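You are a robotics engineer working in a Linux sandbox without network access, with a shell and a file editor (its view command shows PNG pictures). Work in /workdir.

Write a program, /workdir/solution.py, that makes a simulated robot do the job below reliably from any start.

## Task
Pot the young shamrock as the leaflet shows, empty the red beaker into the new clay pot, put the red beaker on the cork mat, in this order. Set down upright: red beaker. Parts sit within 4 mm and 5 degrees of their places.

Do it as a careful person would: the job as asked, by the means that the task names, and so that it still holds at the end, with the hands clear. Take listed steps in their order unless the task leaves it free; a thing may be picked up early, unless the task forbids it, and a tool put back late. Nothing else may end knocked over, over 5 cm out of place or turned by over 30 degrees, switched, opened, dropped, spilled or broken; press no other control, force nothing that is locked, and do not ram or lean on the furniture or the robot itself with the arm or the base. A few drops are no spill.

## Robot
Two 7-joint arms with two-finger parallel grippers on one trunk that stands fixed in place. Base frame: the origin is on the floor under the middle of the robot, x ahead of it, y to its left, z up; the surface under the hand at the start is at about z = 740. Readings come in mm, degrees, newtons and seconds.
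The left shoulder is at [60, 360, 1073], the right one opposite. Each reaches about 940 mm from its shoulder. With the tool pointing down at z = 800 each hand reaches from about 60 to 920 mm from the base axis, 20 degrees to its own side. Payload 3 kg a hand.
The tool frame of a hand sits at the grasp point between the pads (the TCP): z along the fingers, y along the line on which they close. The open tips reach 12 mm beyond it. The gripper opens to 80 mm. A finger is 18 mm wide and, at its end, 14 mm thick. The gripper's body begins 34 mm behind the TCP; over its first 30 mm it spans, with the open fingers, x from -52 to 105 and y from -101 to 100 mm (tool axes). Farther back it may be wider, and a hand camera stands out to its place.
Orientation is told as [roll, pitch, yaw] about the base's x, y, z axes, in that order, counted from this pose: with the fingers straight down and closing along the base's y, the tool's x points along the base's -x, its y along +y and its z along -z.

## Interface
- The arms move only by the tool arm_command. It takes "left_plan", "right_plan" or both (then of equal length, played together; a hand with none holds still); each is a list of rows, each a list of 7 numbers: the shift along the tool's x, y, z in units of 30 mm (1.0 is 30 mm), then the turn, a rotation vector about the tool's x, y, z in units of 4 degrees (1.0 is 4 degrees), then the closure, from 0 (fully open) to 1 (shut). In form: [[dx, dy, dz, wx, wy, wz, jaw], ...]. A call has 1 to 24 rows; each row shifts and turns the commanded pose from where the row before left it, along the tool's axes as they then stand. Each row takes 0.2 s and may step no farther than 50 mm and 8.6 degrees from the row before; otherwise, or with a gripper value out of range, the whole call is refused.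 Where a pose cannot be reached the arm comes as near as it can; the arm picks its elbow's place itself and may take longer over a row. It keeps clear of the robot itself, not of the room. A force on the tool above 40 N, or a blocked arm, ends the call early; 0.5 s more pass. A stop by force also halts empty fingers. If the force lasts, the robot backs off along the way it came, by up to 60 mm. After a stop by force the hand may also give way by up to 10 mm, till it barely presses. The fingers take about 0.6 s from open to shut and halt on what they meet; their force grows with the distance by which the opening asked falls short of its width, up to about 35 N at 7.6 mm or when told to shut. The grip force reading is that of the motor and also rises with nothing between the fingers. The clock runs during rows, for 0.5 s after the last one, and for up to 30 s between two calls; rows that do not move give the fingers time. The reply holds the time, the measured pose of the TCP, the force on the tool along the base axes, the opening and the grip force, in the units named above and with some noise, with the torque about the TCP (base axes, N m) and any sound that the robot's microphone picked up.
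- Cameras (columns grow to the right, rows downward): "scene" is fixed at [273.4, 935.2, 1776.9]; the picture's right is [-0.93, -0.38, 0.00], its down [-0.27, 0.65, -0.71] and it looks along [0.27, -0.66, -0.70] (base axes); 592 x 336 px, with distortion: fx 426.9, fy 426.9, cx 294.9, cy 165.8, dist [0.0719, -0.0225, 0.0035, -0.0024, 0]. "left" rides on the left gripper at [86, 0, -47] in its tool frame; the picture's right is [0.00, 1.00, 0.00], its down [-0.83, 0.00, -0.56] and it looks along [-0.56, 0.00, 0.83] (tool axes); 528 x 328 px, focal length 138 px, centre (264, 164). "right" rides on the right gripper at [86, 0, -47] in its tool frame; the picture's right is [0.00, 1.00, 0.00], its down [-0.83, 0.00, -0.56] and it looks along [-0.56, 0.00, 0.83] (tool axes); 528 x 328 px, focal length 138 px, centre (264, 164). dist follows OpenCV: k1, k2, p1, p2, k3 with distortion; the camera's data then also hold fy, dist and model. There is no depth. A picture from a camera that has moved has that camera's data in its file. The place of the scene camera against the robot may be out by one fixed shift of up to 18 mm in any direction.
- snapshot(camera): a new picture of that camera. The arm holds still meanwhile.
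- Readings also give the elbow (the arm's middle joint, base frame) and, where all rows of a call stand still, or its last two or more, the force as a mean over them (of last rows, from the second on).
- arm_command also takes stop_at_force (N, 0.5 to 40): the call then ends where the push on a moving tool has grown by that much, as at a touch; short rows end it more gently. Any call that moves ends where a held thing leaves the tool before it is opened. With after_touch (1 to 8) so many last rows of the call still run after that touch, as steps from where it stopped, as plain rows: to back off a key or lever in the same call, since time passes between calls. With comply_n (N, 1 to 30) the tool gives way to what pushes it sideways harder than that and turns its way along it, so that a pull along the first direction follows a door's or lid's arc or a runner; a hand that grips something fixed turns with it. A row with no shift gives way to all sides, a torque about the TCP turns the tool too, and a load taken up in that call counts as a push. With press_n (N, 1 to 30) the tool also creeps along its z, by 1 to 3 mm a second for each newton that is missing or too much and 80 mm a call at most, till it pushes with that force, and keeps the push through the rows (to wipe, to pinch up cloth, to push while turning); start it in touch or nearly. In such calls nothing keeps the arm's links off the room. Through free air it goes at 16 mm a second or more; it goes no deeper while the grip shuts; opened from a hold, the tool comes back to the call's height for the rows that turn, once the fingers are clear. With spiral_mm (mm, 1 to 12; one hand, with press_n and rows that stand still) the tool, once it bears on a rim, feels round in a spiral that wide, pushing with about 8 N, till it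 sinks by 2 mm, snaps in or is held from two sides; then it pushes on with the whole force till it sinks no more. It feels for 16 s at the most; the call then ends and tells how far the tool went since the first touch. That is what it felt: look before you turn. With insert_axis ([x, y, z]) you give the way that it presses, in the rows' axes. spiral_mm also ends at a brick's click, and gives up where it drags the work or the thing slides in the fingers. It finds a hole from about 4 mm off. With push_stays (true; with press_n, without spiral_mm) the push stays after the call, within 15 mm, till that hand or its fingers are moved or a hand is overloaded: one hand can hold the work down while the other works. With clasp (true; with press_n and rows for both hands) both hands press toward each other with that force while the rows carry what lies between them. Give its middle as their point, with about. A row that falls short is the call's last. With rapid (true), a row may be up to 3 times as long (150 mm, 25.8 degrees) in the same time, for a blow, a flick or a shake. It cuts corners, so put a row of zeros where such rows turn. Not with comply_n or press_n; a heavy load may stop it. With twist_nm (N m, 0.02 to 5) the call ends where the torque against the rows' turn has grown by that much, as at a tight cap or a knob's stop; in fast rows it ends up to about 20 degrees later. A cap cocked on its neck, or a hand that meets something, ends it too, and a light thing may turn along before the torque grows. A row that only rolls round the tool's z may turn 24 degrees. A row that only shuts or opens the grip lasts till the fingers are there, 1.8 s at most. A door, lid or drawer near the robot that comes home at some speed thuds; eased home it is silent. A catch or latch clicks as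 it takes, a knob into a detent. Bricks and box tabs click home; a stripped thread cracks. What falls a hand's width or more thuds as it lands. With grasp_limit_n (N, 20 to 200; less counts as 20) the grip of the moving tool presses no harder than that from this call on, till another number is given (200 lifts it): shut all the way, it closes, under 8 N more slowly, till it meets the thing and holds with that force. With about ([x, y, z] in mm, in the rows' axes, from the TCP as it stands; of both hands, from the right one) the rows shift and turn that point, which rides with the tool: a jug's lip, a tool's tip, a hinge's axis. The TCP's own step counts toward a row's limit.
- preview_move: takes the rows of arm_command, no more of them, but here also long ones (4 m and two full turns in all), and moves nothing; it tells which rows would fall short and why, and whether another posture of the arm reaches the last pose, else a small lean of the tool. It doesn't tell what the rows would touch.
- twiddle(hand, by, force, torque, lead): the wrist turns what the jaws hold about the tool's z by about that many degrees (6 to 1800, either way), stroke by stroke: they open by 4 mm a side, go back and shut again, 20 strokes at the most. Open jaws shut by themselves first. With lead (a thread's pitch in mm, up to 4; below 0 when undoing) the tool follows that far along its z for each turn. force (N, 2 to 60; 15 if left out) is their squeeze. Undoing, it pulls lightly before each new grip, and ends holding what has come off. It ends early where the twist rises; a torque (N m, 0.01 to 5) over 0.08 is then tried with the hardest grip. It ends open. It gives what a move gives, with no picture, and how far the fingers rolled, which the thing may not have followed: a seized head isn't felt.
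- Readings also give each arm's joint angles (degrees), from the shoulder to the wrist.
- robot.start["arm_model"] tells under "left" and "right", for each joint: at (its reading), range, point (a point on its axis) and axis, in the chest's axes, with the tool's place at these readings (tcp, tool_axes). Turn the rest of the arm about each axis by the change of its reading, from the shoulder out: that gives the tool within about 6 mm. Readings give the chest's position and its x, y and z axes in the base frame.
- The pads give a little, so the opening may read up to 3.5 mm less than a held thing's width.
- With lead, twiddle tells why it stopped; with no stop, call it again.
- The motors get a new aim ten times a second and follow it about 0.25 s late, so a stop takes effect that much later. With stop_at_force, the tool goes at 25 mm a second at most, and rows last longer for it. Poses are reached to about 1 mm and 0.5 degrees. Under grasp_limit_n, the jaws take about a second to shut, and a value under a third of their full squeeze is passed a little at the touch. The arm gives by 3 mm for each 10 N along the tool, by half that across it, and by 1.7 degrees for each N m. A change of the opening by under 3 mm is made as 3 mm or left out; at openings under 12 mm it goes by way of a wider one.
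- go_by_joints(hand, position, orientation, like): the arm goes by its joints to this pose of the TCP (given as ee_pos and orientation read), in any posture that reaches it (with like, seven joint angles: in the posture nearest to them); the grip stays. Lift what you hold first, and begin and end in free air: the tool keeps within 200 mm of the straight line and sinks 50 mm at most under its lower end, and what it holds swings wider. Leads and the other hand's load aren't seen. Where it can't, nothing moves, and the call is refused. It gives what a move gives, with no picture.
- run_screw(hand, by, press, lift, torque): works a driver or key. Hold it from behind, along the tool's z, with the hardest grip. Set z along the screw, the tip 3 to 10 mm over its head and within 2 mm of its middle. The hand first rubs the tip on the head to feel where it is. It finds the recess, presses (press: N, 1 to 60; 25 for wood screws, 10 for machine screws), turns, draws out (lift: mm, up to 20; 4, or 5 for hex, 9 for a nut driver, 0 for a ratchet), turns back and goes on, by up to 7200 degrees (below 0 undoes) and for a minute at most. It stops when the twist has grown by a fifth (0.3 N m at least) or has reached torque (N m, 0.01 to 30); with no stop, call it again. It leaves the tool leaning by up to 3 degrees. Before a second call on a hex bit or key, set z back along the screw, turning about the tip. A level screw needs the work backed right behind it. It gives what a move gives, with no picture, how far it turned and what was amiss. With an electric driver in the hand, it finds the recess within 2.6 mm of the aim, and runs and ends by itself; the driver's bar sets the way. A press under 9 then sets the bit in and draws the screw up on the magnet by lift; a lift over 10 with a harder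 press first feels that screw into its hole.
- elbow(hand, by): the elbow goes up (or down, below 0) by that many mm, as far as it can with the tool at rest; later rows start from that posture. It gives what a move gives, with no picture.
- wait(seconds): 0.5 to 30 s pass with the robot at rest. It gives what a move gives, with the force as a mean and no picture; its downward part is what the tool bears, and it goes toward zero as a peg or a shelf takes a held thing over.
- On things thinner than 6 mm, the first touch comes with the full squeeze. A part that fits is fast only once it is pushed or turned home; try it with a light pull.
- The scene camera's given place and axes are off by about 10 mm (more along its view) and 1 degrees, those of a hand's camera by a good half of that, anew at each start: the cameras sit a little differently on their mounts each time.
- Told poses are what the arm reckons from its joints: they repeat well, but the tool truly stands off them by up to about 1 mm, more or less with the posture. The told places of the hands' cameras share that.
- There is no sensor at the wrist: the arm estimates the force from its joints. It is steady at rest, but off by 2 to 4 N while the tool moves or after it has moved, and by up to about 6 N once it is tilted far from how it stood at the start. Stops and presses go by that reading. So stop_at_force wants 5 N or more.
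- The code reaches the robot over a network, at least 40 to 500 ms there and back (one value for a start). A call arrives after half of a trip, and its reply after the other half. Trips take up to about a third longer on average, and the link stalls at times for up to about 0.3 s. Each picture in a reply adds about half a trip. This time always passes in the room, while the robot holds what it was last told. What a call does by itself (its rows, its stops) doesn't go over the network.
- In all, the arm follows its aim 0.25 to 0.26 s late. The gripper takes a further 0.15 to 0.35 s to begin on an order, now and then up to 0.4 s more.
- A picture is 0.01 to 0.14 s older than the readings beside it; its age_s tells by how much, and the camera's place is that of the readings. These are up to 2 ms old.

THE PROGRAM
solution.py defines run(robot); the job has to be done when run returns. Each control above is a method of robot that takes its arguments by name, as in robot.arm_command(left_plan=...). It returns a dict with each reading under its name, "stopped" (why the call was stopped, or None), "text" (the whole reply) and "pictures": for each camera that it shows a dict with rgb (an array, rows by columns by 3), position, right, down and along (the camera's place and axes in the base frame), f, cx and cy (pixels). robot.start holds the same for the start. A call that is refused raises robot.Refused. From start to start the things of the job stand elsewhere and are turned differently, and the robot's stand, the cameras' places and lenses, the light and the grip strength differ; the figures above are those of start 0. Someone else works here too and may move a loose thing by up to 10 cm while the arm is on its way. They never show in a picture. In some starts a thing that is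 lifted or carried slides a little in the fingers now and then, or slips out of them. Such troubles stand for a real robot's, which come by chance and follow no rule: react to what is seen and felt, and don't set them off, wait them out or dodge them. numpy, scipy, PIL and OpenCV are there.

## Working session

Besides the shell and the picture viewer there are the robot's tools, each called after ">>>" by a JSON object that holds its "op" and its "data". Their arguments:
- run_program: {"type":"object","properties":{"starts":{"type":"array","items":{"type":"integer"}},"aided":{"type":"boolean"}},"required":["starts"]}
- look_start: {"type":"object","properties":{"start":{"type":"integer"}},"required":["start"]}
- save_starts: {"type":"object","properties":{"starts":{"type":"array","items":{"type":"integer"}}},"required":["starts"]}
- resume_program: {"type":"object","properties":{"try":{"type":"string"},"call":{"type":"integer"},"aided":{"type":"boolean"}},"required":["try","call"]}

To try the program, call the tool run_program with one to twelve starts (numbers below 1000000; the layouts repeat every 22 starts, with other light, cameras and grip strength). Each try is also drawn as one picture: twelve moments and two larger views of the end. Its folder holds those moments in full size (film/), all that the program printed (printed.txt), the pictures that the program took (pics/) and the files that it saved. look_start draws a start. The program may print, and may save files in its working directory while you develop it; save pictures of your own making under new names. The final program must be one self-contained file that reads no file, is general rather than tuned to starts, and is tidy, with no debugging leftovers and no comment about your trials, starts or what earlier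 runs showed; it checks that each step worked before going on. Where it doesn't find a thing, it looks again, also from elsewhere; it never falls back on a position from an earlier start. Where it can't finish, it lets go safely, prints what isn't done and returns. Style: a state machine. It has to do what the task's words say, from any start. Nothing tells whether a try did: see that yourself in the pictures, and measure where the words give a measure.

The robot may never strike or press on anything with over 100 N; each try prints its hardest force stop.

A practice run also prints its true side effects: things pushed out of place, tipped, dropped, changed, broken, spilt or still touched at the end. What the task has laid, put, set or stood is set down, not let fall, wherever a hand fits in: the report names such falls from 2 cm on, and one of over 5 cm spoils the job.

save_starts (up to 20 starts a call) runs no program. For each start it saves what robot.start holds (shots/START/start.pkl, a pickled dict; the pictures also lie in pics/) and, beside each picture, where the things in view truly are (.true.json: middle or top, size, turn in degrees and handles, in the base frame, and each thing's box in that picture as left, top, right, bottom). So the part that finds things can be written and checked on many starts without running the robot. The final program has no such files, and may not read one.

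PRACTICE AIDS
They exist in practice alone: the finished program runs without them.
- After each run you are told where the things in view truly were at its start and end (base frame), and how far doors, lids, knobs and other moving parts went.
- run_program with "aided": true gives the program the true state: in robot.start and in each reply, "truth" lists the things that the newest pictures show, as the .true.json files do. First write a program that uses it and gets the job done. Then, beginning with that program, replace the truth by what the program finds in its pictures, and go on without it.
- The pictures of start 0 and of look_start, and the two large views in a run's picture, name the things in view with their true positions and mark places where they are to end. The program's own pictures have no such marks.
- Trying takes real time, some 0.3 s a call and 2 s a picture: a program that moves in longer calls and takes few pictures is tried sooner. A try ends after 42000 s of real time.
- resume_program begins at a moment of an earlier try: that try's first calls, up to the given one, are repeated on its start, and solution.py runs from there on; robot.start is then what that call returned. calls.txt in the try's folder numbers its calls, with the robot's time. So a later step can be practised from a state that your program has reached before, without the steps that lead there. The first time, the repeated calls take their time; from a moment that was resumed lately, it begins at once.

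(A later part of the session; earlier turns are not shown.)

```bash
cd /workdir; cat src/00_head.py src/10_shapes.py src/20_arm.py
```

```text
"""Pot the young shamrock as the leaflet shows, pour the soil in, and put the beaker on the cork mat.

The job is a state machine (class Job). It rests on a model of the things on the table (World), on the hand
cameras that keep this model up to date (Eyes), on a planner that picks grips and paths in it (Planner), and on
the two arms (Arm). Lengths are in mm and angles in degrees, joint angles in radians. A pose is a 4 x 4 matrix in
the base frame; the pose of a thing is that of the middle of its foot.
"""
from collections import namedtuple
from itertools import product

import cv2
import numpy as np
from scipy.ndimage import map_coordinates, maximum_filter1d
from scipy.spatial.transform import Rotation

# ---------------------------------------------------------------------------------------------------- geometry

TABLE = 740.0
UP = np.array([0.0, 0.0, 1.0])
POINTING_DOWN = np.diag([-1.0, 1.0, -1.0])


def heading(azimuth):
    """The level unit vector at this azimuth."""
    return np.array([np.cos(np.radians(azimuth)), np.sin(np.radians(azimuth)), 0.0])


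def bearing(vector):
    """The azimuth of a vector."""
    return np.degrees(np.arctan2(vector[1], vector[0]))


def wrapped(angle):
    return (angle + 180.0) % 360.0 - 180.0


def frame(position=(0.0, 0.0, 0.0), axes=np.eye(3)):
    pose = np.eye(4)
    pose[:3, :3], pose[:3, 3] = axes, position
    return pose


def turning(vector):
    """The rotation matrix of a rotation vector."""
    return Rotation.from_rotvec(np.radians(vector)).as_matrix()


def upright(x=0.0, y=0.0, z=0.0, yaw=0.0):
    return frame((x, y, z), turning(UP * yaw))


def shifted(pose, offset):
    return frame(offset) @ pose


def backed(pose, distance):
    """A tool pose, drawn back along the fingers."""
    return pose @ frame((0.0, 0.0, -distance))


def inverse(pose):
    return np.linalg.inv(pose)


def place_of(pose):
    return pose[..., :3, 3]


def yaw_of(pose):
    return bearing(pose[:3, 0])


def tilt_of(pose):
    return np.degrees(np.arccos(np.clip(pose[2, 2], -1.0, 1.0)))


def apply(pose, points):
    """Points given in a frame, or in each of a stack of frames, as seen from outside."""
    return points @ np.swapaxes(pose[..., :3, :3], -1, -2) + pose[..., None, :3, 3]


def turn_between(first, second):
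    """The rotation vector that leads from one pose to another, in the axes of the first."""
    return np.degrees(Rotation.from_matrix(first[:3, :3].T @ second[:3, :3]).as_rotvec())


def apart(first, second):
    """The distance and the angle between two poses."""
    return np.linalg.norm(place_of(first) - place_of(second)), np.linalg.norm(turn_between(first, second))


def blend(first, second, share):
    return frame(place_of(first) + share * (place_of(second) - place_of(first)),
                 first[:3, :3] @ turning(share * turn_between(first, second)))


def leaning(azimuth, lean, camera_up=False):
    """Tool axes with the fingers leaning from straight down toward an azimuth; the jaws close level."""
    ahead, angle = heading(azimuth), np.radians(lean)
    along = np.sin(angle) * ahead - np.cos(angle) * UP
    camera = (np.cos(angle) * ahead + np.sin(angle) * UP) * (1 if camera_up else -1)
    return np.column_stack([camera, np.cross(along, camera), along])


def unit(vectors):
    return vectors / np.maximum(np.linalg.norm(vectors, axis=-1, keepdims=True), 1e-9)


# ------------------------------------------------------------------------------------------------------ things

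def ring(radius, z, count=64):
    angles = np.linspace(0, 2 * np.pi, count, endpoint=False)
    return np.column_stack([radius * np.cos(angles), radius * np.sin(angles), np.full(count, float(z))])


def corners(box):
    """The corners of a box that is given by its spans along x, y and z."""
    return np.array(list(product(*box)), float)


def lattice(box, spacing):
    """Points all over the faces of a box."""
    points = np.array(list(product(*(np.linspace(a, b, int(np.ceil(abs(b - a) / spacing)) + 1) for a, b in box))))
    return points[np.isclose(points[:, :, None], np.array(box)).any(axis=(1, 2))]


class Turned:
    """A round solid, given by its half section (radius, z); each hull lists the circles of a convex part of it."""
    SCALE, SIZE, FLOOR = 2, 400, 200

    def __init__(self, section, *hulls):
        section = np.array(section, float)
        solid = np.zeros((self.SIZE * self.SCALE,) * 2, np.uint8)
        cv2.fillPoly(solid, [np.rint((section + (0, self.FLOOR)) * self.SCALE).astype(np.int32)], 1)
        outside, inside = (cv2.distanceTransform(m, cv2.DIST_L2, cv2.DIST_MASK_PRECISE) for m in (1 - solid, solid))
        self.field = (outside - inside) / self.SCALE
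        self.hulls = [np.vstack([ring(*circle) for circle in hull]) for hull in hulls or [section]]
        self.skin = np.vstack([ring(r, z, int(r / 2) + 1) for r, z in section])
        self.radius, self.height = section.max(axis=0)

    def distance(self, points):
        cells = np.stack([points[..., 2] + self.FLOOR, np.hypot(points[..., 0], points[..., 1])]) * self.SCALE
        rows, columns = np.clip(np.rint(cells).astype(int), 0, len(self.field) - 1)
        return self.field[rows, columns]


class Boxes:
    """A solid made of boxes, which may all lean by one angle about x."""

    def __init__(self, *boxes, lean=0.0):
        self.boxes, self.axes = np.array(boxes, float), turning((lean, 0.0, 0.0))
        self.hulls = [lattice(box, 14) @ self.axes.T for box in boxes]
        self.skin = np.vstack(self.hulls)
        self.radius, self.height = np.hypot(*self.skin.T[:2]).max(), self.skin[:, 2].max()

    def distance(self, points):
        beyond = np.abs((points @ self.axes)[..., None, :] - self.boxes.mean(axis=2)) - np.ptp(self.boxes, axis=2) / 2
        return (np.linalg.norm(np.maximum(beyond, 0), axis=-1) + np.minimum(beyond.max(axis=-1), 0)).min(axis=-1)


class Stand(Boxes):
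    """A box with a round recess."""

    def distance(self, points):
        recess = np.maximum(np.linalg.norm((points - RECESS)[..., :2], axis=-1) - 67.5, 6 - points[..., 2])
        return np.maximum(super().distance(points), -recess)


SHAPES = {
    "stand": Stand(((-87.7, 87.7), (-103.7, 103.7), (0, 20.2))),
    "saucer": Turned([(0, 0), (64.2, 0), (71.55, 26.2), (65.8, 26.2), (54.7, 4.5), (0, 4.5)]),
    "pot": Turned([(0, 0), (47, 0), (56, 34), (66, 68.6), (69, 68.6), (70.7, 85.4), (64.5, 85.4), (42.2, 7), (0, 7)],
                  [(47, 0), (66, 68.6)], [(69, 68.6), (70.7, 85.4)]),
    "drainage disc": Turned([(0, 0), (27.7, 0), (27.7, 11), (0, 11)]),
    "coir disc": Turned([(0, 0), (27.7, 0), (27.7, 12), (0, 12)]),
    "shamrock": Turned([(0, 0), (22, 0), (27.5, 46), (48, 62), (48, 80), (42, 90), (29, 110), (16, 121), (0, 128)],
                       [(22.4, 0), (24.1, 5), (26.3, 18), (27.2, 32), (27.2, 40), (24.7, 46)]),
    "label": Boxes(((-27.7, 27.7), (-2, 2), (14, 43.4)), ((-7, 7), (-2, 2), (0, 14))),
    "block": Boxes(((-34, 34), (-25, 25), (0, 21))),
    "beaker": Turned([(0, 0), (25.8, 0), (26.7, 35), (27.6, 70), (28.5, 105), (29.4, 139.7), (27, 139.7), (23, 4), (0, 4)]),
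    "mat": Boxes(((-54.8, 54.8), (-54.8, 54.8), (0, 5))),
    "leaflet": Boxes(((-210, 210), (0, 4), (0, 297)), lean=-27.0),
}

SLOT = np.array([0.0, -87.5, 21.0])
RECESS = np.array([0.0, 16.0, 0.0])
SEATS = {name: frame(RECESS + UP * height) for name, height in
         {"saucer": 6.0, "pot": 11.5, "drainage disc": 19.0, "coir disc": 31.0, "shamrock": 44.0}.items()}
SEATS["label"] = frame(SLOT - UP * 14)

# The gripper in its tool frame: housing, connector, camera and the camera's stalk.
PALM = [((-20, 20), (-100, 100), (-60, -34)), ((-28, 28), (-102, 102), (-155, -60)),
        ((-52, -28), (-16, 16), (-80, -44)), ((72, 114), (-16, 16), (-82, -50)), ((28, 72), (-5, 5), (-98, -72))]
PALM_POINTS = np.vstack([lattice(box, 11 if box[2][1] > -55 else 22) for box in PALM])
LENS, GAZE = np.array([86.0, 0.0, -47.0]), np.array([-0.5633, 0.0, 0.8262])


def fingers(opening):
    """The boxes of both fingers in the tool frame."""
    sections = ((9, 14, (0, 12)), (10, 17, (-8, 0)), (10.5, 22, (-17, -8)), (10.5, 25, (-34, -17)))
    return [((-width, width), sorted((side * opening / 2, side * (opening / 2 + thickness))), span)
            for side in (1, -1) for width, thickness, span in sections]


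def gripper_points(opening):
    return np.vstack([PALM_POINTS] + [lattice(box, 9) for box in fingers(opening)])


class World(dict):
    """The poses of the things, by name."""

    def without(self, *names):
        return World({name: pose for name, pose in self.items() if name not in names})

    def moved(self, name, pose):
        return World({**self, name: pose})

    def distance(self, points, limit=60.0, table=True):
        """How far the points are from the nearest thing or the table, up to a limit."""
        flat = points.reshape(-1, 3)
        nearest = np.minimum(flat[:, 2] - TABLE, limit) if table else np.full(len(flat), limit)
        for name, pose in self.items():
            shape = SHAPES[name]
            offset, span = flat - place_of(pose), shape.radius + limit + shape.height * np.hypot(*pose[:2, 2])
            near = (offset[:, 0] ** 2 + offset[:, 1] ** 2 < span ** 2) & (offset[:, 2] < shape.height + span)
            nearest[near] = np.minimum(nearest[near], shape.distance(offset[near] @ pose[:3, :3]))
        return nearest.reshape(points.shape[:-1])

    def clearance(self, poses, points, limit=25.0, table=True):
        """For each pose, the gap that is left round the points that ride with it."""
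        return np.concatenate([self.distance(apply(poses[k:k + 200], points), limit, table).min(axis=1)
                               for k in range(0, len(poses), 200)])

    def settled(self, name, pose):
        """Where a thing comes to stand if it sinks straight down from a pose."""
        heights = np.append(np.arange(pose[2, 3] + 3, TABLE, -0.5), TABLE)
        sunk = np.array([upright(*place_of(pose)[:2], z, yaw_of(pose)) for z in heights])
        foot = SHAPES[name].skin[SHAPES[name].skin[:, 2] < 1] / 2
        blocked = self.without(name).clearance(sunk, foot, table=False) < 0
        return sunk[np.append(blocked[1:], True).argmax()]


# -------------------------------------------------------------------------------------------------------- arms

class Chain:
    """The kinematics of one arm, for many postures at once."""

    def __init__(self, model, chest, chest_axes):
        axes, origin = np.array(chest_axes, float).T, np.array(chest, float)
        self.at = np.radians(model["at"])
        self.low, self.high = np.radians(model["range"]).T
        self.points = np.array(model["point"]) @ axes.T + origin
        self.axes = unit(np.array(model["axis"]) @ axes.T)
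        self.tool = frame(axes @ model["tcp"] + origin, axes @ np.array(model["tool_axes"]).T)
        self.cross = np.array([np.cross(np.eye(3), axis) for axis in self.axes])
        self.shoulder = self.points[0]

    def forward(self, joints):
        """The tool's poses, and a point on each joint's axis with its direction."""
        count = len(joints)
        turned, moved = np.tile(np.eye(3), (count, 1, 1)), np.zeros((count, 3))
        points, axes = np.empty((count, 7, 3)), np.empty((count, 7, 3))
        for j, cross in enumerate(self.cross):
            points[:, j], axes[:, j] = turned @ self.points[j] + moved, turned @ self.axes[j]
            angle = (joints[:, j] - self.at[j])[:, None, None]
            turned = turned @ (np.eye(3) + np.sin(angle) * cross + (1 - np.cos(angle)) * (cross @ cross))
            moved = points[:, j] - turned @ self.points[j]
        poses = np.tile(np.eye(4), (count, 1, 1))
        poses[:, :3, :3], poses[:, :3, 3] = turned, moved
        return poses @ self.tool, points, axes

    def converge(self, joints, goals, rounds):
        """Postures near the given ones that reach the goals with the elbow up, and whether they do."""
        joints = joints.copy()
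        for left in range(rounds, -1, -1):
            poses, points, axes = self.forward(joints)
            twist = Rotation.from_matrix(goals[..., :3, :3] @ np.swapaxes(poses[:, :3, :3], 1, 2)).as_rotvec()
            error = np.hstack([(place_of(goals) - place_of(poses)) / 300, twist])
            size = np.linalg.norm(error, axis=1)
            if not left:
                return joints, size < 0.004
            error *= np.minimum(1.0, 0.4 / np.maximum(size, 1e-9))[:, None]
            effect = np.concatenate([np.cross(axes, place_of(poses)[:, None] - points) / 300, axes], axis=2)
            drift = np.zeros_like(joints)
            drift[:, 2] = -0.2 * joints[:, 2] * (left > 2)
            error -= np.einsum("nj,njk->nk", drift, effect)
            normal = np.swapaxes(effect, 1, 2) @ effect + 1e-3 * np.eye(6)
            joints += drift + (effect @ np.linalg.solve(normal, error[..., None]))[..., 0]
            joints[:, :6] = np.clip(joints[:, :6], self.low[:6], self.high[:6])

    def strain(self, joints, caution):
        """How awkward postures are; infinite next to a joint's stop, a stretched elbow or a straight wrist."""
        room = np.degrees(np.minimum(joints - self.low, self.high - joints))
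        room[:, 3] = np.minimum(room[:, 3], np.degrees(joints[:, 3]) - 32)
        room[:, 5] = np.minimum(room[:, 5], np.degrees(joints[:, 5]) - 8)
        return np.where(room.min(axis=1) > 7 * caution, ((14 / np.maximum(room, 1.0)) ** 2).sum(axis=1), np.inf)

    def solve(self, goals, caution=1.0):
        """The easiest posture for each goal, and its strain."""
        wrists = np.radians([0.0, 100.0, -100.0])
        goals = np.repeat(goals, len(wrists), axis=0)
        reach = place_of(backed(goals, 200)) - self.shoulder
        seeds = np.tile(np.radians([0.0, 20.0, 0.0, 95.0, 0.0, 85.0, 0.0]), (len(goals), 1))
        seeds[:, 0] = np.arctan2(reach[:, 1], reach[:, 0]) * self.axes[0, 2]
        seeds[:, 4] = np.resize(wrists, len(goals))
        poses, _, axes = self.forward(seeds)
        roll = np.swapaxes(poses[:, :3, :3], 1, 2) @ goals[:, :3, :3]
        sense = np.sum(axes[:, 6] * poses[:, :3, 2], axis=1)
        seeds[:, 6] = sense * np.arctan2(roll[:, 1, 0] - roll[:, 0, 1], roll[:, 0, 0] + roll[:, 1, 1])
        joints, reached = self.converge(seeds, goals, 24)
        joints[:, 6] = (joints[:, 6] - self.low[6]) % (2 * np.pi) + self.low[6]
        strain = np.where(reached, self.strain(joints, caution), np.inf).reshape(-1, len(wrists))
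        best = strain.argmin(axis=1)
        each = np.arange(len(best))
        return joints.reshape(-1, len(wrists), 7)[each, best], strain[each, best]

    def clearance(self, joints, world):
        """The gap that wrist and forearm leave in each posture."""
        poses, points, axes = self.forward(joints)
        elbow, wrist = points[:, 3], points[:, 5]
        balls = [(place_of(backed(poses, depth)), radius) for depth, radius in ((150, 48), (207, 56), (245, 50))]
        balls += [(wrist + side * axes[:, 5], 55) for side in (-40, 0, 40)]
        balls += [(wrist + share * (elbow - wrist), 65) for share in (0.2, 0.4, 0.6, 0.8, 1.0)]
        centres, radii = zip(*balls)
        return (world.distance(np.stack(centres, axis=1), 90.0) - radii).min(axis=1)

    def trace(self, joints, poses, caution):
        """The postures on a way through these poses, and the worst strain on it."""
        postures, joints = [], joints[None]
        for pose in poses:
            joints, reached = self.converge(joints, pose, 7)
            if not reached[0]:
                return None, np.inf
            postures.append(joints[0])
        postures = np.array(postures)
        return postures, self.strain(postures, caution).max()


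class Arm:
    """One arm with its gripper. Both arms share one dict that holds the newest readings."""

    def __init__(self, robot, side, readings):
        self.robot, self.side, self.readings = robot, side, readings
        self.chain = Chain(readings["arm_model"][side], readings["chest position"], readings["chest axes"])
        self.outward = np.sign(self.chain.shoulder[1])
        self.closure, self.slipped = 0.0, False

    def read(self, name):
        return self.readings[self.side + "_" + name]

    @property
    def pose(self):
        axes = Rotation.from_euler("xyz", self.read("orientation"), degrees=True).as_matrix() @ POINTING_DOWN
        return frame(self.read("ee_pos"), axes)

    @property
    def joints(self):
        return np.radians(self.read("joint angles"))

    @property
    def opening(self):
        return self.read("opening")

    @property
    def caution(self):
        """The share of its margins that a plan keeps: with a thing already in hand, a tighter way will do."""
        return 0.3 if self.closure == 1 else 1.0

    def command(self, rows, **options):
        self.readings.update(self.robot.arm_command(**{self.side + "_plan": rows}, **options))
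        self.slipped |= "left the tool" in str(self.readings["stopped"])

    def follow(self, poses, step=30.0, turn=6.0, **options):
        """Move through the poses, at most so far in a row, easing in and out. True if the tool got there."""
        track = [self.pose] + list(poses)
        efforts = [max(*np.divide(apart(a, b), (step, turn)), 1e-3) for a, b in zip(track, track[1:])]
        marks = np.concatenate([[0.0], np.cumsum(efforts)])
        calls = int(np.ceil(marks[-1] / 22))
        count = int(np.ceil(marks[-1] / calls + 1.6))
        pace = np.minimum(1.0, np.minimum(np.arange(1, count + 1), np.arange(count, 0, -1)) / 2.5)
        for call in range(calls):
            rows, last = [], self.pose
            for mark in (call + np.cumsum(pace) / pace.sum()) * marks[-1] / calls:
                leg = min(np.searchsorted(marks, mark), len(efforts)) - 1
                pose = blend(track[leg], track[leg + 1], (mark - marks[leg]) / efforts[leg])
                shift = last[:3, :3].T @ (place_of(pose) - place_of(last))
                rows.append([*(shift / 30).tolist(), *(turn_between(last, pose) / 4).tolist(), self.closure])
                last = pose
            self.command(rows, **options)
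            distance, angle = apart(self.pose, last)
            if self.readings["stopped"] or distance > 5 or angle > 3:
                return False
        return True

    def swing(self, pose, joints):
        """Go by the joints to a pose, in the posture nearest to the given one. True if the tool got there."""
        angles = Rotation.from_matrix(pose[:3, :3] @ POINTING_DOWN).as_euler("xyz", degrees=True)
        try:
            self.readings.update(self.robot.go_by_joints(hand=self.side, position=place_of(pose).tolist(),
                                                         orientation=angles.tolist(),
                                                         like=np.degrees(joints).tolist()))
        except self.robot.Refused:
            return False
        distance, angle = apart(self.pose, pose)
        return distance < 8 and angle < 4

    def set_jaws(self, opening, **options):
        self.closure = float(np.clip(1 - opening / 80, 0.0, 1.0))
        self.command([[0.0] * 6 + [self.closure]], **options)
        self.slipped = False
```

```bash
cd /workdir; cat src/30_eyes.py
```

```text
# ------------------------------------------------------------------------------------------------------ vision

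# Spans of hue, saturation and brightness, all from logarithms of the colour against that of the table top.
ANY = (-999.0, 999.0)
COLOURS = {
    "stand": ((20, 42), (0.17, 0.45), (-2.2, -0.35)),
    "saucer": ((174, 200), (0.17, 9.0), ANY),
    "pot": ((21, 37), (0.38, 9.0), ANY),
    "drainage disc": ((28, 80), (0.027, 0.13), (-1.3, 9.0)),
    "pale": ((10, 90), (-1.0, 0.4), (-1.3, 9.0)),
    "coir disc": ((39, 52), (0.42, 0.85), ANY),
    "shamrock": (ANY, (-1.0, 0.25), (-9.0, -0.7)),
    "leaves": ((108, 150), (0.2, 9.0), ANY),
    "label": ((71, 92), (0.45, 9.0), ANY),
    "block": ((38, 57), (0.18, 0.46), (-2.0, -0.38)),
    "beaker": ((0, 19), (0.36, 9.0), ANY),
    "mat": ((50, 63), (0.29, 0.5), (-0.8, 0.3)),
    "leaflet": (ANY, (-1.0, 0.3), (-0.3, 9.0)),
}

# What tells the inside of an outline from the outside, where that is not just the thing's colour against white.
TONES = {"drainage disc": {"drainage disc": 1, "pale": 1}, "shamrock": {"shamrock": 1, "leaves": 1, "leaflet": -0.5}}

# How each thing is searched for: the colour and height of slices through it, and the turns to try.
SEARCHES = {
    "saucer": ([("saucer", 25)], [0]),
    "pot": ([("pot", 10), ("pot", 45), ("pot", 84)], [0]),
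    "beaker": ([("beaker", 10), ("beaker", 70), ("beaker", 135)], [0]),
    "stand": ([("stand", 20)], range(0, 180, 5)),
    "mat": ([("mat", 5)], range(0, 90, 5)),
    "shamrock": ([("shamrock", 8), ("leaves", 80), ("leaves", 100)], [0]),
    "label": ([("label", 22), ("label", 40)], range(-180, 0, 8)),
    "leaflet": ([("leaflet", 130), ("leaflet", 180), ("leaflet", 230)], range(-114, -65, 3)),
    "coir disc": ([("coir disc", 12)], [0]),
}
TABLE_REGION = ((500.0, 1130.0), (-660.0, 660.0))
LEAFLET_REGION = ((840.0, 1200.0), (-660.0, 660.0))

# How far a fit may shift and turn a pose along and about its own axes.
RESTING = (20.0, 20.0, 0.0, 0.0, 0.0, 10.0)
NUDGED = (3.0, 3.0, 0.0, 0.0, 0.0, 1.0)
MOUNTED = (4.0, 4.0, 8.0, 0.6, 0.6, 0.6)

# How many pixels from an outline its edges are looked for, round by round.
NEAR, FAR = (6, 4, 2, 1.5), (14, 9, 6, 4, 2, 1.5)

# The radius of the shamrock's leaves as seen from straight above, all the way round from its x axis.
FOLIAGE = (44.4, 44.8, 47.8, 50.5, 46.5, 38.8, 41.4, 46.0, 45.5, 47.9, 50.1, 47.5, 43.4, 39.4, 41.7, 42.0, 43.2, 44.2,
           46.5, 43.8, 39.9, 41.7, 42.4, 43.8, 46.6, 47.7, 44.9, 37.7, 37.9, 42.5, 43.0, 44.0, 45.8, 50.0, 42.9, 41.6)
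FOLIAGE_HEIGHT, FOLIAGE_EYE = 80.0, 240.0
HOLES = np.vstack([ring(0, 0, 1), ring(16, 0, 6)])

# A measured pose, the share of what was looked at that bears it out, and how many points of it were in sight.
Fit = namedtuple("Fit", "pose support count")
SURE, GONE, FEW = 0.55, 0.3, 40
NEAREST = 30.0


class Camera:
    """What has been learnt about a hand camera: its true seat on the mount, and the colour it gives the table."""

    def __init__(self):
        self.mount, self.white = np.eye(4), None


class View:
    """One picture of a hand camera."""

    def __init__(self, picture, camera, tool, opening, load=None):
        self.rgb, self.camera, self.tool, self.opening = picture["rgb"].astype(np.float32), camera, tool, opening
        self.load = load or World()
        self.told = frame(apply(tool, LENS[None])[0], np.column_stack([picture[k] for k in ("right", "down", "along")]))
        self.focal, self.centre = picture["f"], np.array([picture["cx"], picture["cy"]]) - 0.5
        self.maps = {}

    @property
    def eye(self):
        return place_of(self.told @ self.camera.mount)

    def project(self, points, mount=None):
        """The pixels of points; those behind the camera land far outside of the picture."""
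        pose = self.told @ (self.camera.mount if mount is None else mount)
        local = (points - place_of(pose)) @ pose[:3, :3]
        return np.clip(local[..., :2] / np.maximum(local[..., 2:], 1e-3) * self.focal + self.centre, -2e4, 2e4)

    def likeness(self, colour, softness=1.0):
        """How much each pixel looks like a colour, from 0 to 1."""
        if (colour, softness) not in self.maps:
            rgb = cv2.GaussianBlur(self.rgb, (0, 0), 0.6) / self.camera.white
            red, green, blue = np.moveaxis(np.log(rgb + 0.02), -1, 0)
            hue = (np.degrees(np.arctan2(green - blue, red - green)) + 90) % 360 - 90
            features = hue, np.hypot(green - blue, red - green), np.log(rgb.mean(axis=-1) + 0.02)
            result = np.ones_like(hue)
            for feature, (low, high), soft in zip(features, COLOURS[colour], (5.0, 0.008 + 0.12 * features[1], 0.2)):
                result *= np.clip(0.5 + np.minimum(feature - low, high - feature) / (soft * softness), 0.0, 1.0)
            self.maps[colour, softness] = result.astype(np.float32)
        return self.maps[colour, softness]

    def unhidden(self, margin, subject=None):
        """1 where the own gripper, grown by a margin, and its load, unless that is the subject, hide nothing."""
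        mask = np.ones(self.rgb.shape[:2], np.float32)
        solids = [apply(self.tool, corners(np.array(box) + (-margin, margin)))
                  for box in fingers(self.opening) + [((-20, 20), (-100, 100), (-40, -34))]]
        solids += [apply(pose, SHAPES[name].skin) for name, pose in self.load.without(subject).items()]
        for solid in solids:
            cv2.fillConvexPoly(mask, cv2.convexHull(np.rint(self.project(solid)).astype(np.int32)), 0.0)
        return mask

    @staticmethod
    def sample(image, pixels):
        return map_coordinates(image, [pixels[..., 1], pixels[..., 0]], order=1)

    def in_sight(self, points, world):
        """Whether no thing stands between each point and the camera."""
        lengths = np.minimum(np.arange(3.0, 300.0, 3.0), np.linalg.norm(self.eye - points, axis=1)[:, None])
        rays = points[:, None] + unit(self.eye - points)[:, None] * lengths[..., None]
        return world.distance(rays, 2.0, table=False).min(axis=1, initial=2.0) > 0.5

    def shown(self, points, world):
        """The pixels of those points that nothing hides."""
        pixels = self.project(points)
        return pixels[(self.sample(self.unhidden(2), pixels) > 0.99) & self.in_sight(points, world)]

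    def outline(self, name, pose, world):
        """Points of a thing on its outline, as far as nothing hides them, with their pixels and outward normals."""
        unhidden = cv2.erode(self.unhidden(1.5, name), np.ones((3, 3)), borderValue=0)
        parts, polygons = [(np.zeros((0, 3)), np.zeros((0, 2)))], []
        for hull in SHAPES[name].hulls:
            hull = hull[apply(inverse(self.told) @ pose, hull)[:, 2] > NEAREST / 3]
            if len(hull) < 4:
                continue
            pixels = self.project(apply(pose, hull)).astype(np.float32)
            loop = cv2.convexHull(pixels, returnPoints=False)[:, 0]
            loop = np.append(loop, loop[0])
            shares = np.linspace(0, 1, 32, endpoint=False)[:, None, None]
            points = (hull[loop[:-1]] * (1 - shares) + hull[loop[1:]] * shares).swapaxes(0, 1).reshape(-1, 3)
            steps = np.repeat(np.diff(pixels[loop], axis=0), len(shares), axis=0)
            track = self.project(apply(pose, points)).clip(0, unhidden.shape[::-1])
            walked = np.concatenate([[0.0], np.cumsum(np.linalg.norm(np.diff(track, axis=0), axis=1) + 1e-6)])
            marks = np.arange(0.5, walked[-1], max(1.5, walked[-1] / 250))
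            points = np.column_stack([np.interp(marks, walked, axis) for axis in points.T])
            parts.append((points, unit(steps[np.searchsorted(walked, marks) - 1][:, ::-1] * (1, -1))))
            polygons.append(pixels[loop])
        points, normals = (np.vstack(column) for column in zip(*parts))
        placed = apply(pose, points)
        pixels = self.project(placed)
        free = np.minimum(*(self.sample(unhidden, pixels + side * normals) for side in (3, -3))) > 0.99
        free &= apply(inverse(self.told), placed)[:, 2] > NEAREST
        for polygon in polygons if len(polygons) > 1 else []:
            free &= np.array([cv2.pointPolygonTest(polygon, tuple(p), False) < 0 for p in pixels + normals], bool)
        free[free] = self.in_sight(placed[free], world.without(name))
        return points[free], pixels[free], normals[free]

    def edges(self, colour, pixels, normals, reach):
        """How far along each normal the colour ends, and where such an edge was found."""
        steps = np.arange(-reach - 3, reach + 3.01, 0.25)
        line = pixels[:, None] + steps[:, None] * normals[:, None]
        rgb = np.stack([self.sample(self.rgb[..., c], line) for c in range(3)], axis=-1)
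        rgb = 3 * rgb - 2 * self.camera.white * np.mean(rgb / self.camera.white, axis=-1, keepdims=True)
        tones = TONES.get(colour, {colour: 1, "leaflet": -0.5})
        inner = sum(share * self.likeness(tone, 6) for tone, share in tones.items())
        like = np.cumsum(self.sample(inner, line), axis=1)
        contrast = np.linalg.norm(rgb[:, 15:-9] - rgb[:, 9:-15], axis=-1)
        ending = (like[:, 9:-15] - like[:, :-24] - like[:, 24:] + like[:, 15:-9]) / 9
        peak = np.zeros(contrast.shape, bool)
        peak[:, 1:-1] = (contrast[:, 1:-1] >= contrast[:, :-2]) & (contrast[:, 1:-1] >= contrast[:, 2:])
        score = peak * (contrast > 4) * (ending > 0.05) * ending * contrast
        score *= 1 - 0.4 * (steps[12:-12] / reach) ** 2
        best = score.argmax(axis=1).clip(1, score.shape[1] - 2)
        before, top, after = (np.take_along_axis(contrast, best[:, None] + k, axis=1)[:, 0] for k in (-1, 0, 1))
        fraction = np.clip(0.5 * (before - after) / np.minimum(before - 2 * top + after, -1e-6), -1, 1)
        return steps[best + 12] + 0.25 * fraction, score.max(axis=1, initial=0.0) > 0


def grid_of(region, cell):
    return np.stack(np.meshgrid(*(np.arange(low, high, cell) for low, high in region), indexing="ij"), axis=-1)


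def raised(grid, z):
    return np.concatenate([grid, np.full(grid.shape[:-1] + (1,), float(z))], axis=-1)


def learn_white(views):
    """The table top is the commonest pale colour at the table's height."""
    points = raised(grid_of(((540, 900), (-500, 500)), 8), TABLE).reshape(-1, 3)
    samples = []
    for view in views:
        pixels = view.project(points)
        pixels = pixels[view.sample(view.unhidden(12), pixels) > 0.99]
        samples.append(np.column_stack([view.sample(view.rgb[..., c], pixels) for c in range(3)]))
    samples = np.vstack(samples)
    white = np.median(samples, axis=0)
    for _ in range(3):
        white = np.median(samples[np.ptp(np.log((samples + 2) / white), axis=1) < 0.08], axis=0)
    return white


def search(name, views, world, region=TABLE_REGION, base=TABLE, margin=2.0):
    """The free place where slices through a thing best match its colours in the views, and how well they do."""
    slices, yaws = SEARCHES[name]
    shape, cell = SHAPES[name], 8.0 if name == "leaflet" else 3.0
    grid = grid_of(region, cell)
    half = int(shape.radius / cell) + 8
    local = grid_of([(-half * cell, (half + 0.5) * cell)] * 2, cell)
    scores = np.zeros((len(yaws),) + grid.shape[:2], np.float32)
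    for colour, height in slices:
        points = raised(grid, base + height)
        total, weight = np.zeros(grid.shape[:2], np.float32), np.zeros(grid.shape[:2], np.float32)
        for view in views:
            pixels = view.project(points).astype(np.float32)
            trust = cv2.remap(view.unhidden(margin), pixels, None, cv2.INTER_LINEAR)
            trust *= (300 / np.linalg.norm(points - view.eye, axis=-1)) ** 2
            total += trust * cv2.remap(view.likeness(colour), pixels, None, cv2.INTER_LINEAR)
            weight += trust
        plan = total / (weight + 0.05)
        for score, yaw in zip(scores, yaws):
            section = raised(local, height) @ turning(UP * yaw)
            solid = shape.distance(section) < cell * 0.6
            inside = cv2.fillConvexPoly(np.zeros(solid.shape, np.uint8), cv2.convexHull(
                cv2.findNonZero(solid.astype(np.uint8))), 1)
            gap = cv2.distanceTransform(1 - inside, cv2.DIST_L2, 3)
            around = (gap > 1.5) & (gap < 5)
            if name == "leaflet":
                # Only the ends of a board tell it from what lies before and behind it.
                around &= np.abs(section[..., 0]) > 215
                inside[np.abs(section[..., 0]) < 165] = 0
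            kernel = inside / inside.sum() - 0.7 * around / around.sum()
            score += cv2.filter2D(plan, -1, kernel.astype(np.float32), borderType=cv2.BORDER_CONSTANT) / len(slices)
    scores[:, world.without(name, "mat", "block").distance(raised(grid, base + 10), 30.0, table=False) < 8] = 0
    turn, row, column = np.unravel_index(scores.argmax(), scores.shape)
    return upright(*grid[row, column], base, yaws[turn]), float(scores.max())


def fit(views, world, freedom, reaches=NEAR, cameras=(), about=None):
    """Fit the outlines of some things, and the mounts of some cameras, to the edges in the views.

    The freedom of each thing is told along and about its own axes, or those of the frame given as about.
    """
    starts = {**{name: world[name] for name in freedom}, **{camera: camera.mount for camera in cameras}}
    spreads = {**freedom, **{camera: MOUNTED for camera in cameras}}
    unknowns = [(key, axis) for key in starts for axis in range(6) if spreads[key][axis]]
    values = np.zeros(len(unknowns))

    def pose_at(key, values):
        change = np.zeros(6)
        for (owner, axis), value in zip(unknowns, values):
            if owner == key:
                change[axis] = value * spreads[key][axis]
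        pivot = starts[key] if about is None else about
        return pivot @ frame(change[:3], turning(change[3:])) @ inverse(pivot) @ starts[key]

    def misses(group, values):
        view, name, points, targets, normals = group
        mount = pose_at(view.camera, values) if view.camera in cameras else None
        return np.sum((view.project(apply(pose_at(name, values), points), mount) - targets) * normals, axis=1)

    for reach in reaches:
        groups, counts = [], dict.fromkeys(freedom, 0)
        for view, name in product(views, freedom):
            points, pixels, normals = view.outline(name, pose_at(name, values), world)
            # From very near, a millimetre is more than a pixel and counts as the unit of error.
            zoom = np.maximum(1.0, view.focal / np.linalg.norm(apply(pose_at(name, values), points) - view.eye, axis=1))
            offsets, found = view.edges(name, pixels, normals, reach * (np.median(zoom) if len(zoom) else 1.0))
            counts[name] += len(points)
            targets = pixels + offsets[:, None] * normals
            groups.append((view, name, points[found], targets[found], (normals / zoom[:, None])[found]))
        errors = np.concatenate([misses(group, values) for group in groups])
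        slopes = np.column_stack([np.concatenate([
            (misses(group, values + 0.01 * nudge) - misses(group, values)) / 0.01
            if key in (group[1], group[0].camera) else np.zeros(len(group[2])) for group in groups])
            for (key, _), nudge in zip(unknowns, np.eye(len(unknowns)))])
        step = np.zeros(len(unknowns))
        for scale in reach * np.array([1.0, 0.5, 0.3, 0.2, 0.2]):
            weighted = slopes.T / (1 + ((errors + slopes @ step) / scale) ** 2)
            step = -np.linalg.solve(weighted @ slopes + 2 * np.eye(len(step)), weighted @ errors + 2 * values)
        values += step
        for camera in cameras:
            camera.mount = pose_at(camera, values)
    close = dict.fromkeys(freedom, 0)
    for group in groups:
        close[group[1]] += int(np.sum(np.abs(misses(group, values)) < 0.9))
    return {name: Fit(pose_at(name, values), close[name] / max(counts[name], 1), counts[name]) for name in freedom}


def darkness(views, world, points):
    """How dark some points look in the views that show them, against the table; 0 if none does."""
    levels = np.concatenate([view.sample(view.rgb[..., 1], view.shown(points, world)) / view.camera.white[1]
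                             for view in views])
    return 1 - np.median(levels) if len(levels) else 0.0


def fit_holes(views, region, base):
    """The drainage disc's pose from its seven holes: its colour is too like that of the table."""
    grid, patch = grid_of(region, 1.0), raised(grid_of([(-19, 20)] * 2, 1.0), 0)
    fits = []
    for view in views:
        pixels = view.project(raised(grid, base + SHAPES["drainage disc"].height)).astype(np.float32)
        plan = np.log(cv2.remap(view.rgb[..., 1], pixels, None, cv2.INTER_LINEAR) + 5)
        spread = np.sqrt(np.abs(cv2.blur(plan ** 2, (39, 39)) - cv2.blur(plan, (39, 39)) ** 2) + 1e-4)
        for yaw in range(0, 60, 6):
            holes = np.exp(-np.sum((patch[..., None, :] - apply(upright(yaw=yaw), HOLES)) ** 2, axis=-1) / 7).sum(-1)
            match = cv2.filter2D(plan, -1, (holes.mean() - holes) / (holes.std() * holes.size)) / spread
            place = np.average(grid.reshape(-1, 2), axis=0, weights=np.exp(40 * (match - match.max())).ravel())
            fits.append(Fit(upright(*place, base), float(match.max()), match.size))
    return max(fits, key=lambda each: each.support)


def fit_foliage(view, pose):
    """The shamrock's pose from the outline of its leaves in a view from above."""
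    known = np.fft.rfft(FOLIAGE)[:len(FOLIAGE) // 2] * 2 / len(FOLIAGE)
    circles = np.array([ring(radius, FOLIAGE_HEIGHT, 180) for radius in np.arange(28.25, 58.0, 0.5)])
    # This measure of green is blind to both the grey of the table and the red of the pot.
    green = view.rgb / view.camera.white @ (-0.31, 1.0, -0.69) * cv2.dilate(view.likeness("leaves"), np.ones((5, 5)))
    place = place_of(pose)
    for _ in range(6):
        rays = view.sample(green, view.project(circles + place))
        covered = np.clip((rays / max(np.median(rays[:16]), 0.03) - 0.2) / 0.3, 0.0, 1.0)
        outline = 28 + 0.5 * np.maximum.accumulate(covered[::-1]).sum(axis=0)
        seen = np.fft.rfft(outline)[:len(known)] * 2 / len(outline)
        matches = np.fft.irfft(np.concatenate([[0, 0], (seen * known.conj())[2:]]), 360) * 180
        yaw = matches.argmax()
        offset = seen[1] - known[1] * np.exp(-1j * np.radians(yaw))
        place = place + (offset.real, -offset.imag, 0.0)
    likeness = matches.max() / (np.linalg.norm(seen[2:]) * np.linalg.norm(known[2:]) + 1e-6)
    return Fit(upright(*place, yaw), likeness ** 2 * (abs(seen[0] - known[0]) < 10), len(outline))


def surroundings(pose, span):
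    return [(centre - span, centre + span) for centre in place_of(pose)[:2]]


def fit_leaves(view, world):
    """How much green there is where the shamrock's leaves are thought to be."""
    pose = world["shamrock"]
    heart = view.shown(apply(pose, np.vstack([ring(30, 75, 30), ring(20, 100, 30)])), world.without("shamrock"))
    return Fit(pose, view.sample(view.likeness("leaves"), heart).sum() / max(len(heart), 1), len(heart))


def measure(name, view, world, freedom=NUDGED, about=None):
    """The pose of a thing near the place where it is thought to be."""
    if name == "drainage disc" and name not in view.load:
        return fit_holes([view], surroundings(world[name], 30), world[name][2, 3])
    fits = [fit([view], world, {name: freedom}, reaches, about=about)[name]
            for reaches in ([NEAR] if freedom is NUDGED else [NEAR, FAR])]
    return max(fits, key=lambda each: each.support)
```

```bash
cd /workdir; cat src/40_planner.py
```

```text
# ------------------------------------------------------------------------------------------------------- grips

# A way to take a thing: the tool's pose in the thing's frame, and how much it is disliked.
Grip = namedtuple("Grip", "tool cost")

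# How a thing is handled: its grips, the jaws' opening before the grip, on the thing and after it, the squeeze,
# how far above its seat it may be let go where the hand fits no deeper, and its play in the tool's axes.
Handling = namedtuple("Handling", "grips gap widths release squeeze drop play")


def wall_grips(point, azimuth, lean, depth, sways=(0,)):
    """One finger on each side of a wall that faces an azimuth; the fingers lean inward and may sway along it."""
    return [Grip(backed(frame(point, leaning(azimuth + 180, lean) @ turning(UP * side) @ turning((0, sway, 0))),
                        abs(sway) / 7 - depth), abs(sway) / 20) for side in (90, -90) for sway in sways]


def disc_grips(height):
    return [Grip(backed(frame(UP * (height - 4), leaning(0, lean, camera_up)), 10), lean / 6)
            for lean in (0, 7, 14, 22, 30) for camera_up in (False, True)]


def tuft_grip(azimuth, radius, aside, height, skew, lean, cost):
    """A pinch on one tuft of leaves: the root ball is too soft to be gripped."""
    place = radius * heading(azimuth) + aside * heading(azimuth + 90) + UP * height
    return Grip(frame(place, leaning(azimuth + 180 + skew, lean)), cost)


HANDLING = {
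    "stand": Handling([grip for azimuth in (0, 90, 180)
                       for grip in wall_grips(RECESS + 77.7 * heading(azimuth) + UP * 21, azimuth, 0, 0, (0, 20, -20))],
                      50, (17, 24), 44, 200, 0, (6, 1, 4, 3, 6, 2)),
    "saucer": Handling(wall_grips((68.7, 0, 26.4), 0, 27, 2), 22, (2.5, 9), 14, 200, 20, (6, 0.7, 4, 5, 8, 2)),
    "pot": Handling(wall_grips((67.5, 0, 86), 0, 7, 5), 34, (4.5, 12), 24, 200, 0, (6, 0.7, 4, 4, 8, 2)),
    "drainage disc": Handling(disc_grips(12), 78, (51, 58), 62, 20, 46, (2, 0.3, 1, 0.1, 0.3, 0)),
    "coir disc": Handling(disc_grips(13), 78, (51, 58), 62, 20, 46, (2, 0.3, 1, 0.1, 0.3, 0)),
    "shamrock": Handling([tuft_grip(17, 13, -1.5, 104, -11, 22, 0), tuft_grip(17, 13, -1.5, 104, -11, 29, 0.3),
                          tuft_grip(165, 12, 2, 110, -4, 23, 2), tuft_grip(165, 12, 2, 110, -4, 29, 2.3),
                          tuft_grip(235, 13.5, 0, 105, -13, 13, 6), tuft_grip(306, 14, -6, 107, -13, 15, 10),
                          tuft_grip(306, 14, -6, 107, -13, 24, 12), tuft_grip(91, 8, 0, 109, -18, 15, 16)],
                         80, (28, 41), 50, 20, 0, (2, 2, 0.5, 2, 2, 0)),
    "label": Handling([Grip(frame(UP * height, leaning(90, lean)), cost)
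                       for lean, height, cost in ((20, 38, 0), (28, 38, 1), (35, 38, 2), (13, 42, 1.5), (7, 47, 3))],
                      72, (52, 58), 68, 200, 0, (3, 0.5, 3, 0.5, 6, 1)),
    "beaker": Handling([Grip(backed(frame(UP * 58, leaning(0, 86, True)), 2), 0)],
                       80, (49, 58), 80, 200, 0, (6, 0.5, 2, 1, 8, 1)),
}
ROUND = ("saucer", "pot", "drainage disc", "coir disc", "beaker")

# The pour: at each tilt of the beaker, how far its lip is from the pot's axis and above the pot's foot.
POUR = ((0, 100, 250), (30, 90, 226), (60, 74, 172), (85, 62, 116), (100, 59, 104), (116, 58, 104), (128, 58, 115),
        (140, 59, 126), (146, 60, 130))
LIP = np.array([29.0, 0.0, 140.0])


def spins(pose):
    return np.array([pose @ upright(yaw=yaw) for yaw in range(0, 360, 15)])


def placings(name, pose):
    """The goals of setting a thing down. A goal is a sequence of the thing's poses."""
    return (spins(pose) if name in ROUND + ("shamrock",) else pose[None])[:, None]


def pourings(pot):
    """The goals of pouring from any side; the hand is on either side of the beaker, and turned off the leaves."""
    return np.array([[around @ upright(-radius, 0, height, -15 * np.sign(side)) @ frame(axes=turning((0, tilt, 0)))
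                      @ upright(*-LIP, side) for tilt, radius, height in POUR]
                     for around in spins(pot) for side in (90, -90, 60, -60)])


# ---------------------------------------------------------------------------------------------------- planning

STANDOFF = 45.0

Transfer = namedtuple("Transfer", "cost arm name start grip joints goals")
Delivery = namedtuple("Delivery", "path goal")


def densified(poses, step=25.0, turn=10.0):
    dense = [poses[0]]
    for first, second in zip(poses, poses[1:]):
        count = int(max(np.divide(apart(first, second), (step, turn)))) + 1
        dense += [blend(first, second, share / count) for share in range(1, count + 1)]
    return np.array(dense)


def aloft(tool):
    """A tool pose, raised until the hand passes over everything on the table."""
    return shifted(tool, UP * max(0.0, TABLE + 350 - 100 * tool[2, 2] ** 2 - tool[2, 3]))


def assess(arm, tools, riders, world, margin):
    """The cost of each sequence of tool poses, infinite if it is out of reach or too tight, and its first posture."""
    count, length = tools.shape[:2]
    gaps = world.clearance(tools.reshape(-1, 4, 4), riders).reshape(count, length).min(axis=1)
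    costs, joints = np.full(count, np.inf), np.zeros((count, 7))
    free = (gaps >= margin * arm.caution) & (np.linalg.norm(place_of(tools) - arm.chain.shoulder, axis=-1).max(axis=1) < 1000)
    if free.any():
        postures, strain = arm.chain.solve(tools[free].reshape(-1, 4, 4), arm.caution)
        strain[arm.chain.clearance(postures, world) < 6 * arm.caution] = np.inf
        costs[free] = strain.reshape(-1, length).max(axis=1) + 20 / (gaps[free] + 5)
        joints[free] = postures[::length]
    return costs, joints


def passable(arm, joints, tools, world):
    """The last posture on a way through tool poses; None if the arm cannot follow it or would touch something."""
    postures, strain = arm.chain.trace(joints, densified(tools), arm.caution)
    free = np.isfinite(strain) and arm.chain.clearance(postures, world).min() > 5 * arm.caution - 1
    return postures[-1] if free else None


def assess_picks(arm, name, starts, grip, world):
    tools = starts @ grip
    before = backed(tools, STANDOFF)
    keys = np.stack([tools, before, shifted(before, UP * 60), np.array([aloft(tool) for tool in before])], axis=1)
    return assess(arm, keys, gripper_points(HANDLING[name].gap), world.without(name), 2.0)


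def assess_goals(arm, name, goals, grip, world):
    """The cost and first posture of each goal, and the goals raised to where the hand fits."""
    handling, world = HANDLING[name], world.without(name)
    riders = gripper_points(handling.release)
    if goals.shape[1] > 1:
        riders = np.vstack([gripper_points(handling.widths[1]), apply(inverse(grip), SHAPES[name].skin)])
        return (*assess(arm, goals[:, ::2] @ grip, riders, world, 2.0), goals)
    goals, tight = goals.copy(), np.ones(len(goals), bool)
    for _ in range(handling.drop // 2):
        tight[tight] = world.clearance(goals[tight, 0] @ grip, riders, 3.0) < 1.5
        if not tight.any():
            break
        goals[tight, 0, 2, 3] += 2
    tools = goals[:, 0] @ grip
    return (*assess(arm, np.stack([tools, backed(tools, STANDOFF)], axis=1), riders, world, 1.5), goals)


def carry_path(name, start, end, turn, grip, world):
    """Poses of a thing from start to end, turning it about the vertical and passing low over what is in the way."""
    count = int(max(np.linalg.norm(place_of(end - start)[:2]) / 25, abs(turn) / 10)) + 2
    track = np.array([frame(place_of(start) + share * place_of(end - start) * (1, 1, 0),
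                            turning(UP * turn * (share - 1)) @ end[:3, :3]) for share in np.linspace(0, 1, count)])
    riders = np.vstack([SHAPES[name].skin, apply(grip, gripper_points(HANDLING[name].widths[1]))])
    track[:, 2, 3] = min(start[2, 3], end[2, 3])
    track[[0, -1], 2, 3] = start[2, 3], end[2, 3]
    tight = np.ones(count, bool)
    while tight.any():
        tight[tight] = world.clearance(track[tight], riders) < 22
        track[tight, 2, 3] += 8
    heights = maximum_filter1d(track[:, 2, 3], 5)
    track[:, 2, 3] = np.minimum(np.maximum.accumulate(heights), np.maximum.accumulate(heights[::-1])[::-1])
    return track


def deliver(arm, joints, name, start, goal, grip, world):
    """The way on which an arm takes a held thing from its pose to just above a goal; None if there is none."""
    world = world.without(name)
    turn = wrapped(yaw_of(goal[0]) - yaw_of(start))
    for turn in [turn, turn - 360 * np.sign(turn)][:1 + (abs(turn) > 90)]:
        path = carry_path(name, start, goal[0], turn, grip, world)
        if passable(arm, joints, np.concatenate([[start], path, goal]) @ grip, world) is not None:
            return Delivery(path, goal)
    return None


def posture_change(first, second):
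    return np.abs(first - second) @ (0.3, 0.3, 1.0, 0.3, 1.5, 0.5, 0.5)


def plan_delivery(arm, name, start, goals, world):
    """The best way to one of the goals for the thing that an arm holds."""
    grip = inverse(start) @ arm.pose
    costs, joints, goals = assess_goals(arm, name, goals, grip, world)
    costs += posture_change(joints, arm.joints) + np.linalg.norm(place_of(goals[:, 0] - start), axis=1) / 100
    ways = (deliver(arm, arm.joints, name, start, goals[k], grip, world)
            for k in np.argsort(costs)[:12] if np.isfinite(costs[k]))
    return next(filter(None, ways), None)


def plan_transfer(arms, name, goals, world):
    """The best arm and grip to take a thing to one of the goals; None if there is none."""
    starts = spins(world[name]) if name in ROUND else world[name][None]
    options = []
    for arm, grip in product(arms, HANDLING[name].grips):
        pick_costs, picks = assess_picks(arm, name, starts, grip.tool, world)
        if np.isfinite(pick_costs).any():
            goal_costs, places, raised_goals = assess_goals(arm, name, goals, grip.tool, world)
            costs = grip.cost + pick_costs[:, None] + goal_costs + posture_change(picks[:, None], places)
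            options += [(Transfer(costs[i, j], arm, name, starts[i], grip.tool, picks[i], goals), raised_goals[j])
                        for i, j in zip(*np.nonzero(np.isfinite(costs)))]
    for transfer, goal in sorted(options, key=lambda option: option[0].cost)[:25]:
        arm, tool = transfer.arm, transfer.start @ transfer.grip
        before = backed(tool, STANDOFF)
        if (passable(arm, transfer.joints, [tool, before, aloft(before)], world.without(name)) is not None
                and deliver(arm, transfer.joints, name, transfer.start, goal, transfer.grip, world)):
            return transfer
    return None


def free_spots(name, world, ground):
    """Places on the known ground where a thing can be put aside, and the room round it there."""
    spots = raised(grid_of(TABLE_REGION, 20.0), TABLE).reshape(-1, 3)
    spots = spots[[cv2.pointPolygonTest(ground, tuple(spot[:2]), True) > 0.7 * SHAPES[name].radius for spot in spots]]
    room = np.min([world.without(name).distance(spots + UP * z, 180.0, table=False) for z in (3, 80)], axis=0)
    room -= SHAPES[name].radius
    return spots[room > 14], room[room > 14]


def spread_spots(arms, name, world, ground, central):
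    """A few free spots, well apart: the roomy and near ones first, and if asked those that both arms reach."""
    spots, room = free_spots(name, world, ground)
    reaches = [np.linalg.norm((spots - arm.chain.shoulder)[:, :2], axis=1) for arm in arms]
    reach = np.max(reaches, axis=0) if central else np.min(reaches, axis=0) + 30
    costs = np.maximum(reach, 730) / 30 + 100 / room + np.linalg.norm(spots - place_of(world[name]), axis=1) / 300
    for _ in range(8):
        if np.isfinite(costs).any():
            spot = spots[costs.argmin()]
            costs[np.linalg.norm(spots - spot, axis=1) < 55] = np.inf
            yield spot


def pickable(arms, name, world):
    starts = spins(world[name]) if name in ROUND else world[name][None]
    return any(np.isfinite(assess_picks(arm, name, starts, grip.tool, world)[0]).any()
               for arm, grip in product(arms, HANDLING[name].grips))


def plan_detour(arms, name, goals, world, ground, other, limit):
    """Put the thing itself, or another one that is in its way, aside, so that the transfer costs less than a limit."""
    if not pickable(arms, other, world):
        return None
    for spot in spread_spots(arms, other, world, ground, other == name):
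        options = []
        for yaw in range(0, 360, 60) if other == name == "shamrock" else [0]:
            aside = upright(*spot, yaw)
            second = plan_transfer(arms, name, goals, world.moved(other, aside))
            if second and second.cost < limit:
                any_turn = other in ROUND or other != name
                options.append((second.cost, placings(other, aside) if any_turn else aside[None, None]))
        for _, asides in sorted(options, key=lambda option: option[0]):
            first = plan_transfer(arms, other, asides, world)
            if first:
                return first
    return None


def plan_step(arms, name, goals, world, ground, loose):
    """The next transfer toward taking a thing to a goal; it may put a loose thing, or this one, aside first."""
    direct = plan_transfer(arms, name, goals, world)
    if direct and direct.cost < 15:
        return direct
    limit = direct.cost - 6 if direct else np.inf
    for other in loose:
        freed = other != name and plan_transfer(arms, name, goals, world.without(other))
        detour = freed and freed.cost < limit and plan_detour(arms, name, goals, world, ground, other, limit)
        if detour:
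            return detour
    return (name in loose and plan_detour(arms, name, goals, world, ground, name, limit)) or direct


def assembled(world, stand):
    return World({**world, "stand": stand, **{name: stand @ seat for name, seat in SEATS.items()}})


def workable(arms, world, stand):
    """Whether the label can be put in, and the soil poured, with the stand in this pose."""
    done = assembled(world, stand).without("beaker")
    if min(np.linalg.norm((place_of(done["pot"]) - arm.chain.shoulder)[:2]) for arm in arms) > 840:
        return False
    label = plan_transfer(arms, "label", done["label"][None, None], done.moved("label", world["label"]))
    return label and label.cost < 15 and any(np.isfinite(assess_goals(
        arm, "beaker", pourings(done["pot"]), HANDLING["beaker"].grips[0].tool, done)[0]).any() for arm in arms)


def plan_stand(arms, world, ground):
    """The smallest move of the stand that makes it workable; None if there is none."""
    moves = [(distance / 42 + abs(turn) / 26 + 3 * (distance > 42 or abs(turn) > 26), distance * heading(azimuth), turn)
             for distance in (0, 21, 42, 70, 100, 140) for azimuth in range(0, 360 if distance else 1, 30)
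             for turn in (0, 13, -13, 26, -26, 50, -50, 90, -90, 135, -135, 180)]
    skin = SHAPES["stand"].skin
    for _, shift, turn in sorted(moves, key=lambda move: move[0]):
        stand = shifted(world["stand"], shift) @ upright(yaw=turn)
        if (min(cv2.pointPolygonTest(ground, tuple(p[:2]), True) for p in apply(stand, skin[::7])) > -15
                and world.without("stand").clearance(stand[None], skin, table=False)[0] > 10
                and workable(arms, world, stand)):
            transfer = plan_transfer(arms, "stand", stand[None, None], world)
            if transfer:
                return transfer
    return None


def plan_view(arm, eye, target, world):
    """The easiest tool pose that has the camera at the eye with the target well in view, and its posture."""
    axes = [leaning(azimuth, lean) for azimuth in range(0, 360, 20) for lean in (-28, -14, 0, 14)]
    tools = np.array([frame(eye - a @ LENS, a) for a in axes if (a @ GAZE) @ unit(target - eye) > 0.925])
    costs, joints = assess(arm, tools[:, None], gripper_points(80), world, 12.0)
    best = np.argmin(costs + posture_change(joints, arm.joints))
    return (tools[best], joints[best]) if np.isfinite(costs[best]) else None


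def plan_peek(arm, name, start, target, side, world):
    """The way to a pose from which the camera of a loaded hand sees the target past one side of the load."""
    grip = inverse(start) @ arm.pose
    goals = []
    for axes in (spins(start) @ grip)[:, :3, :3]:
        eye = target - 380 * unit(axes @ (GAZE + (0, 0.9 * side, 0)) - 0.3 * UP)
        goals.append([frame(eye - axes @ LENS, axes) @ inverse(grip)])
    return plan_delivery(arm, name, start, np.array(goals), world)
```

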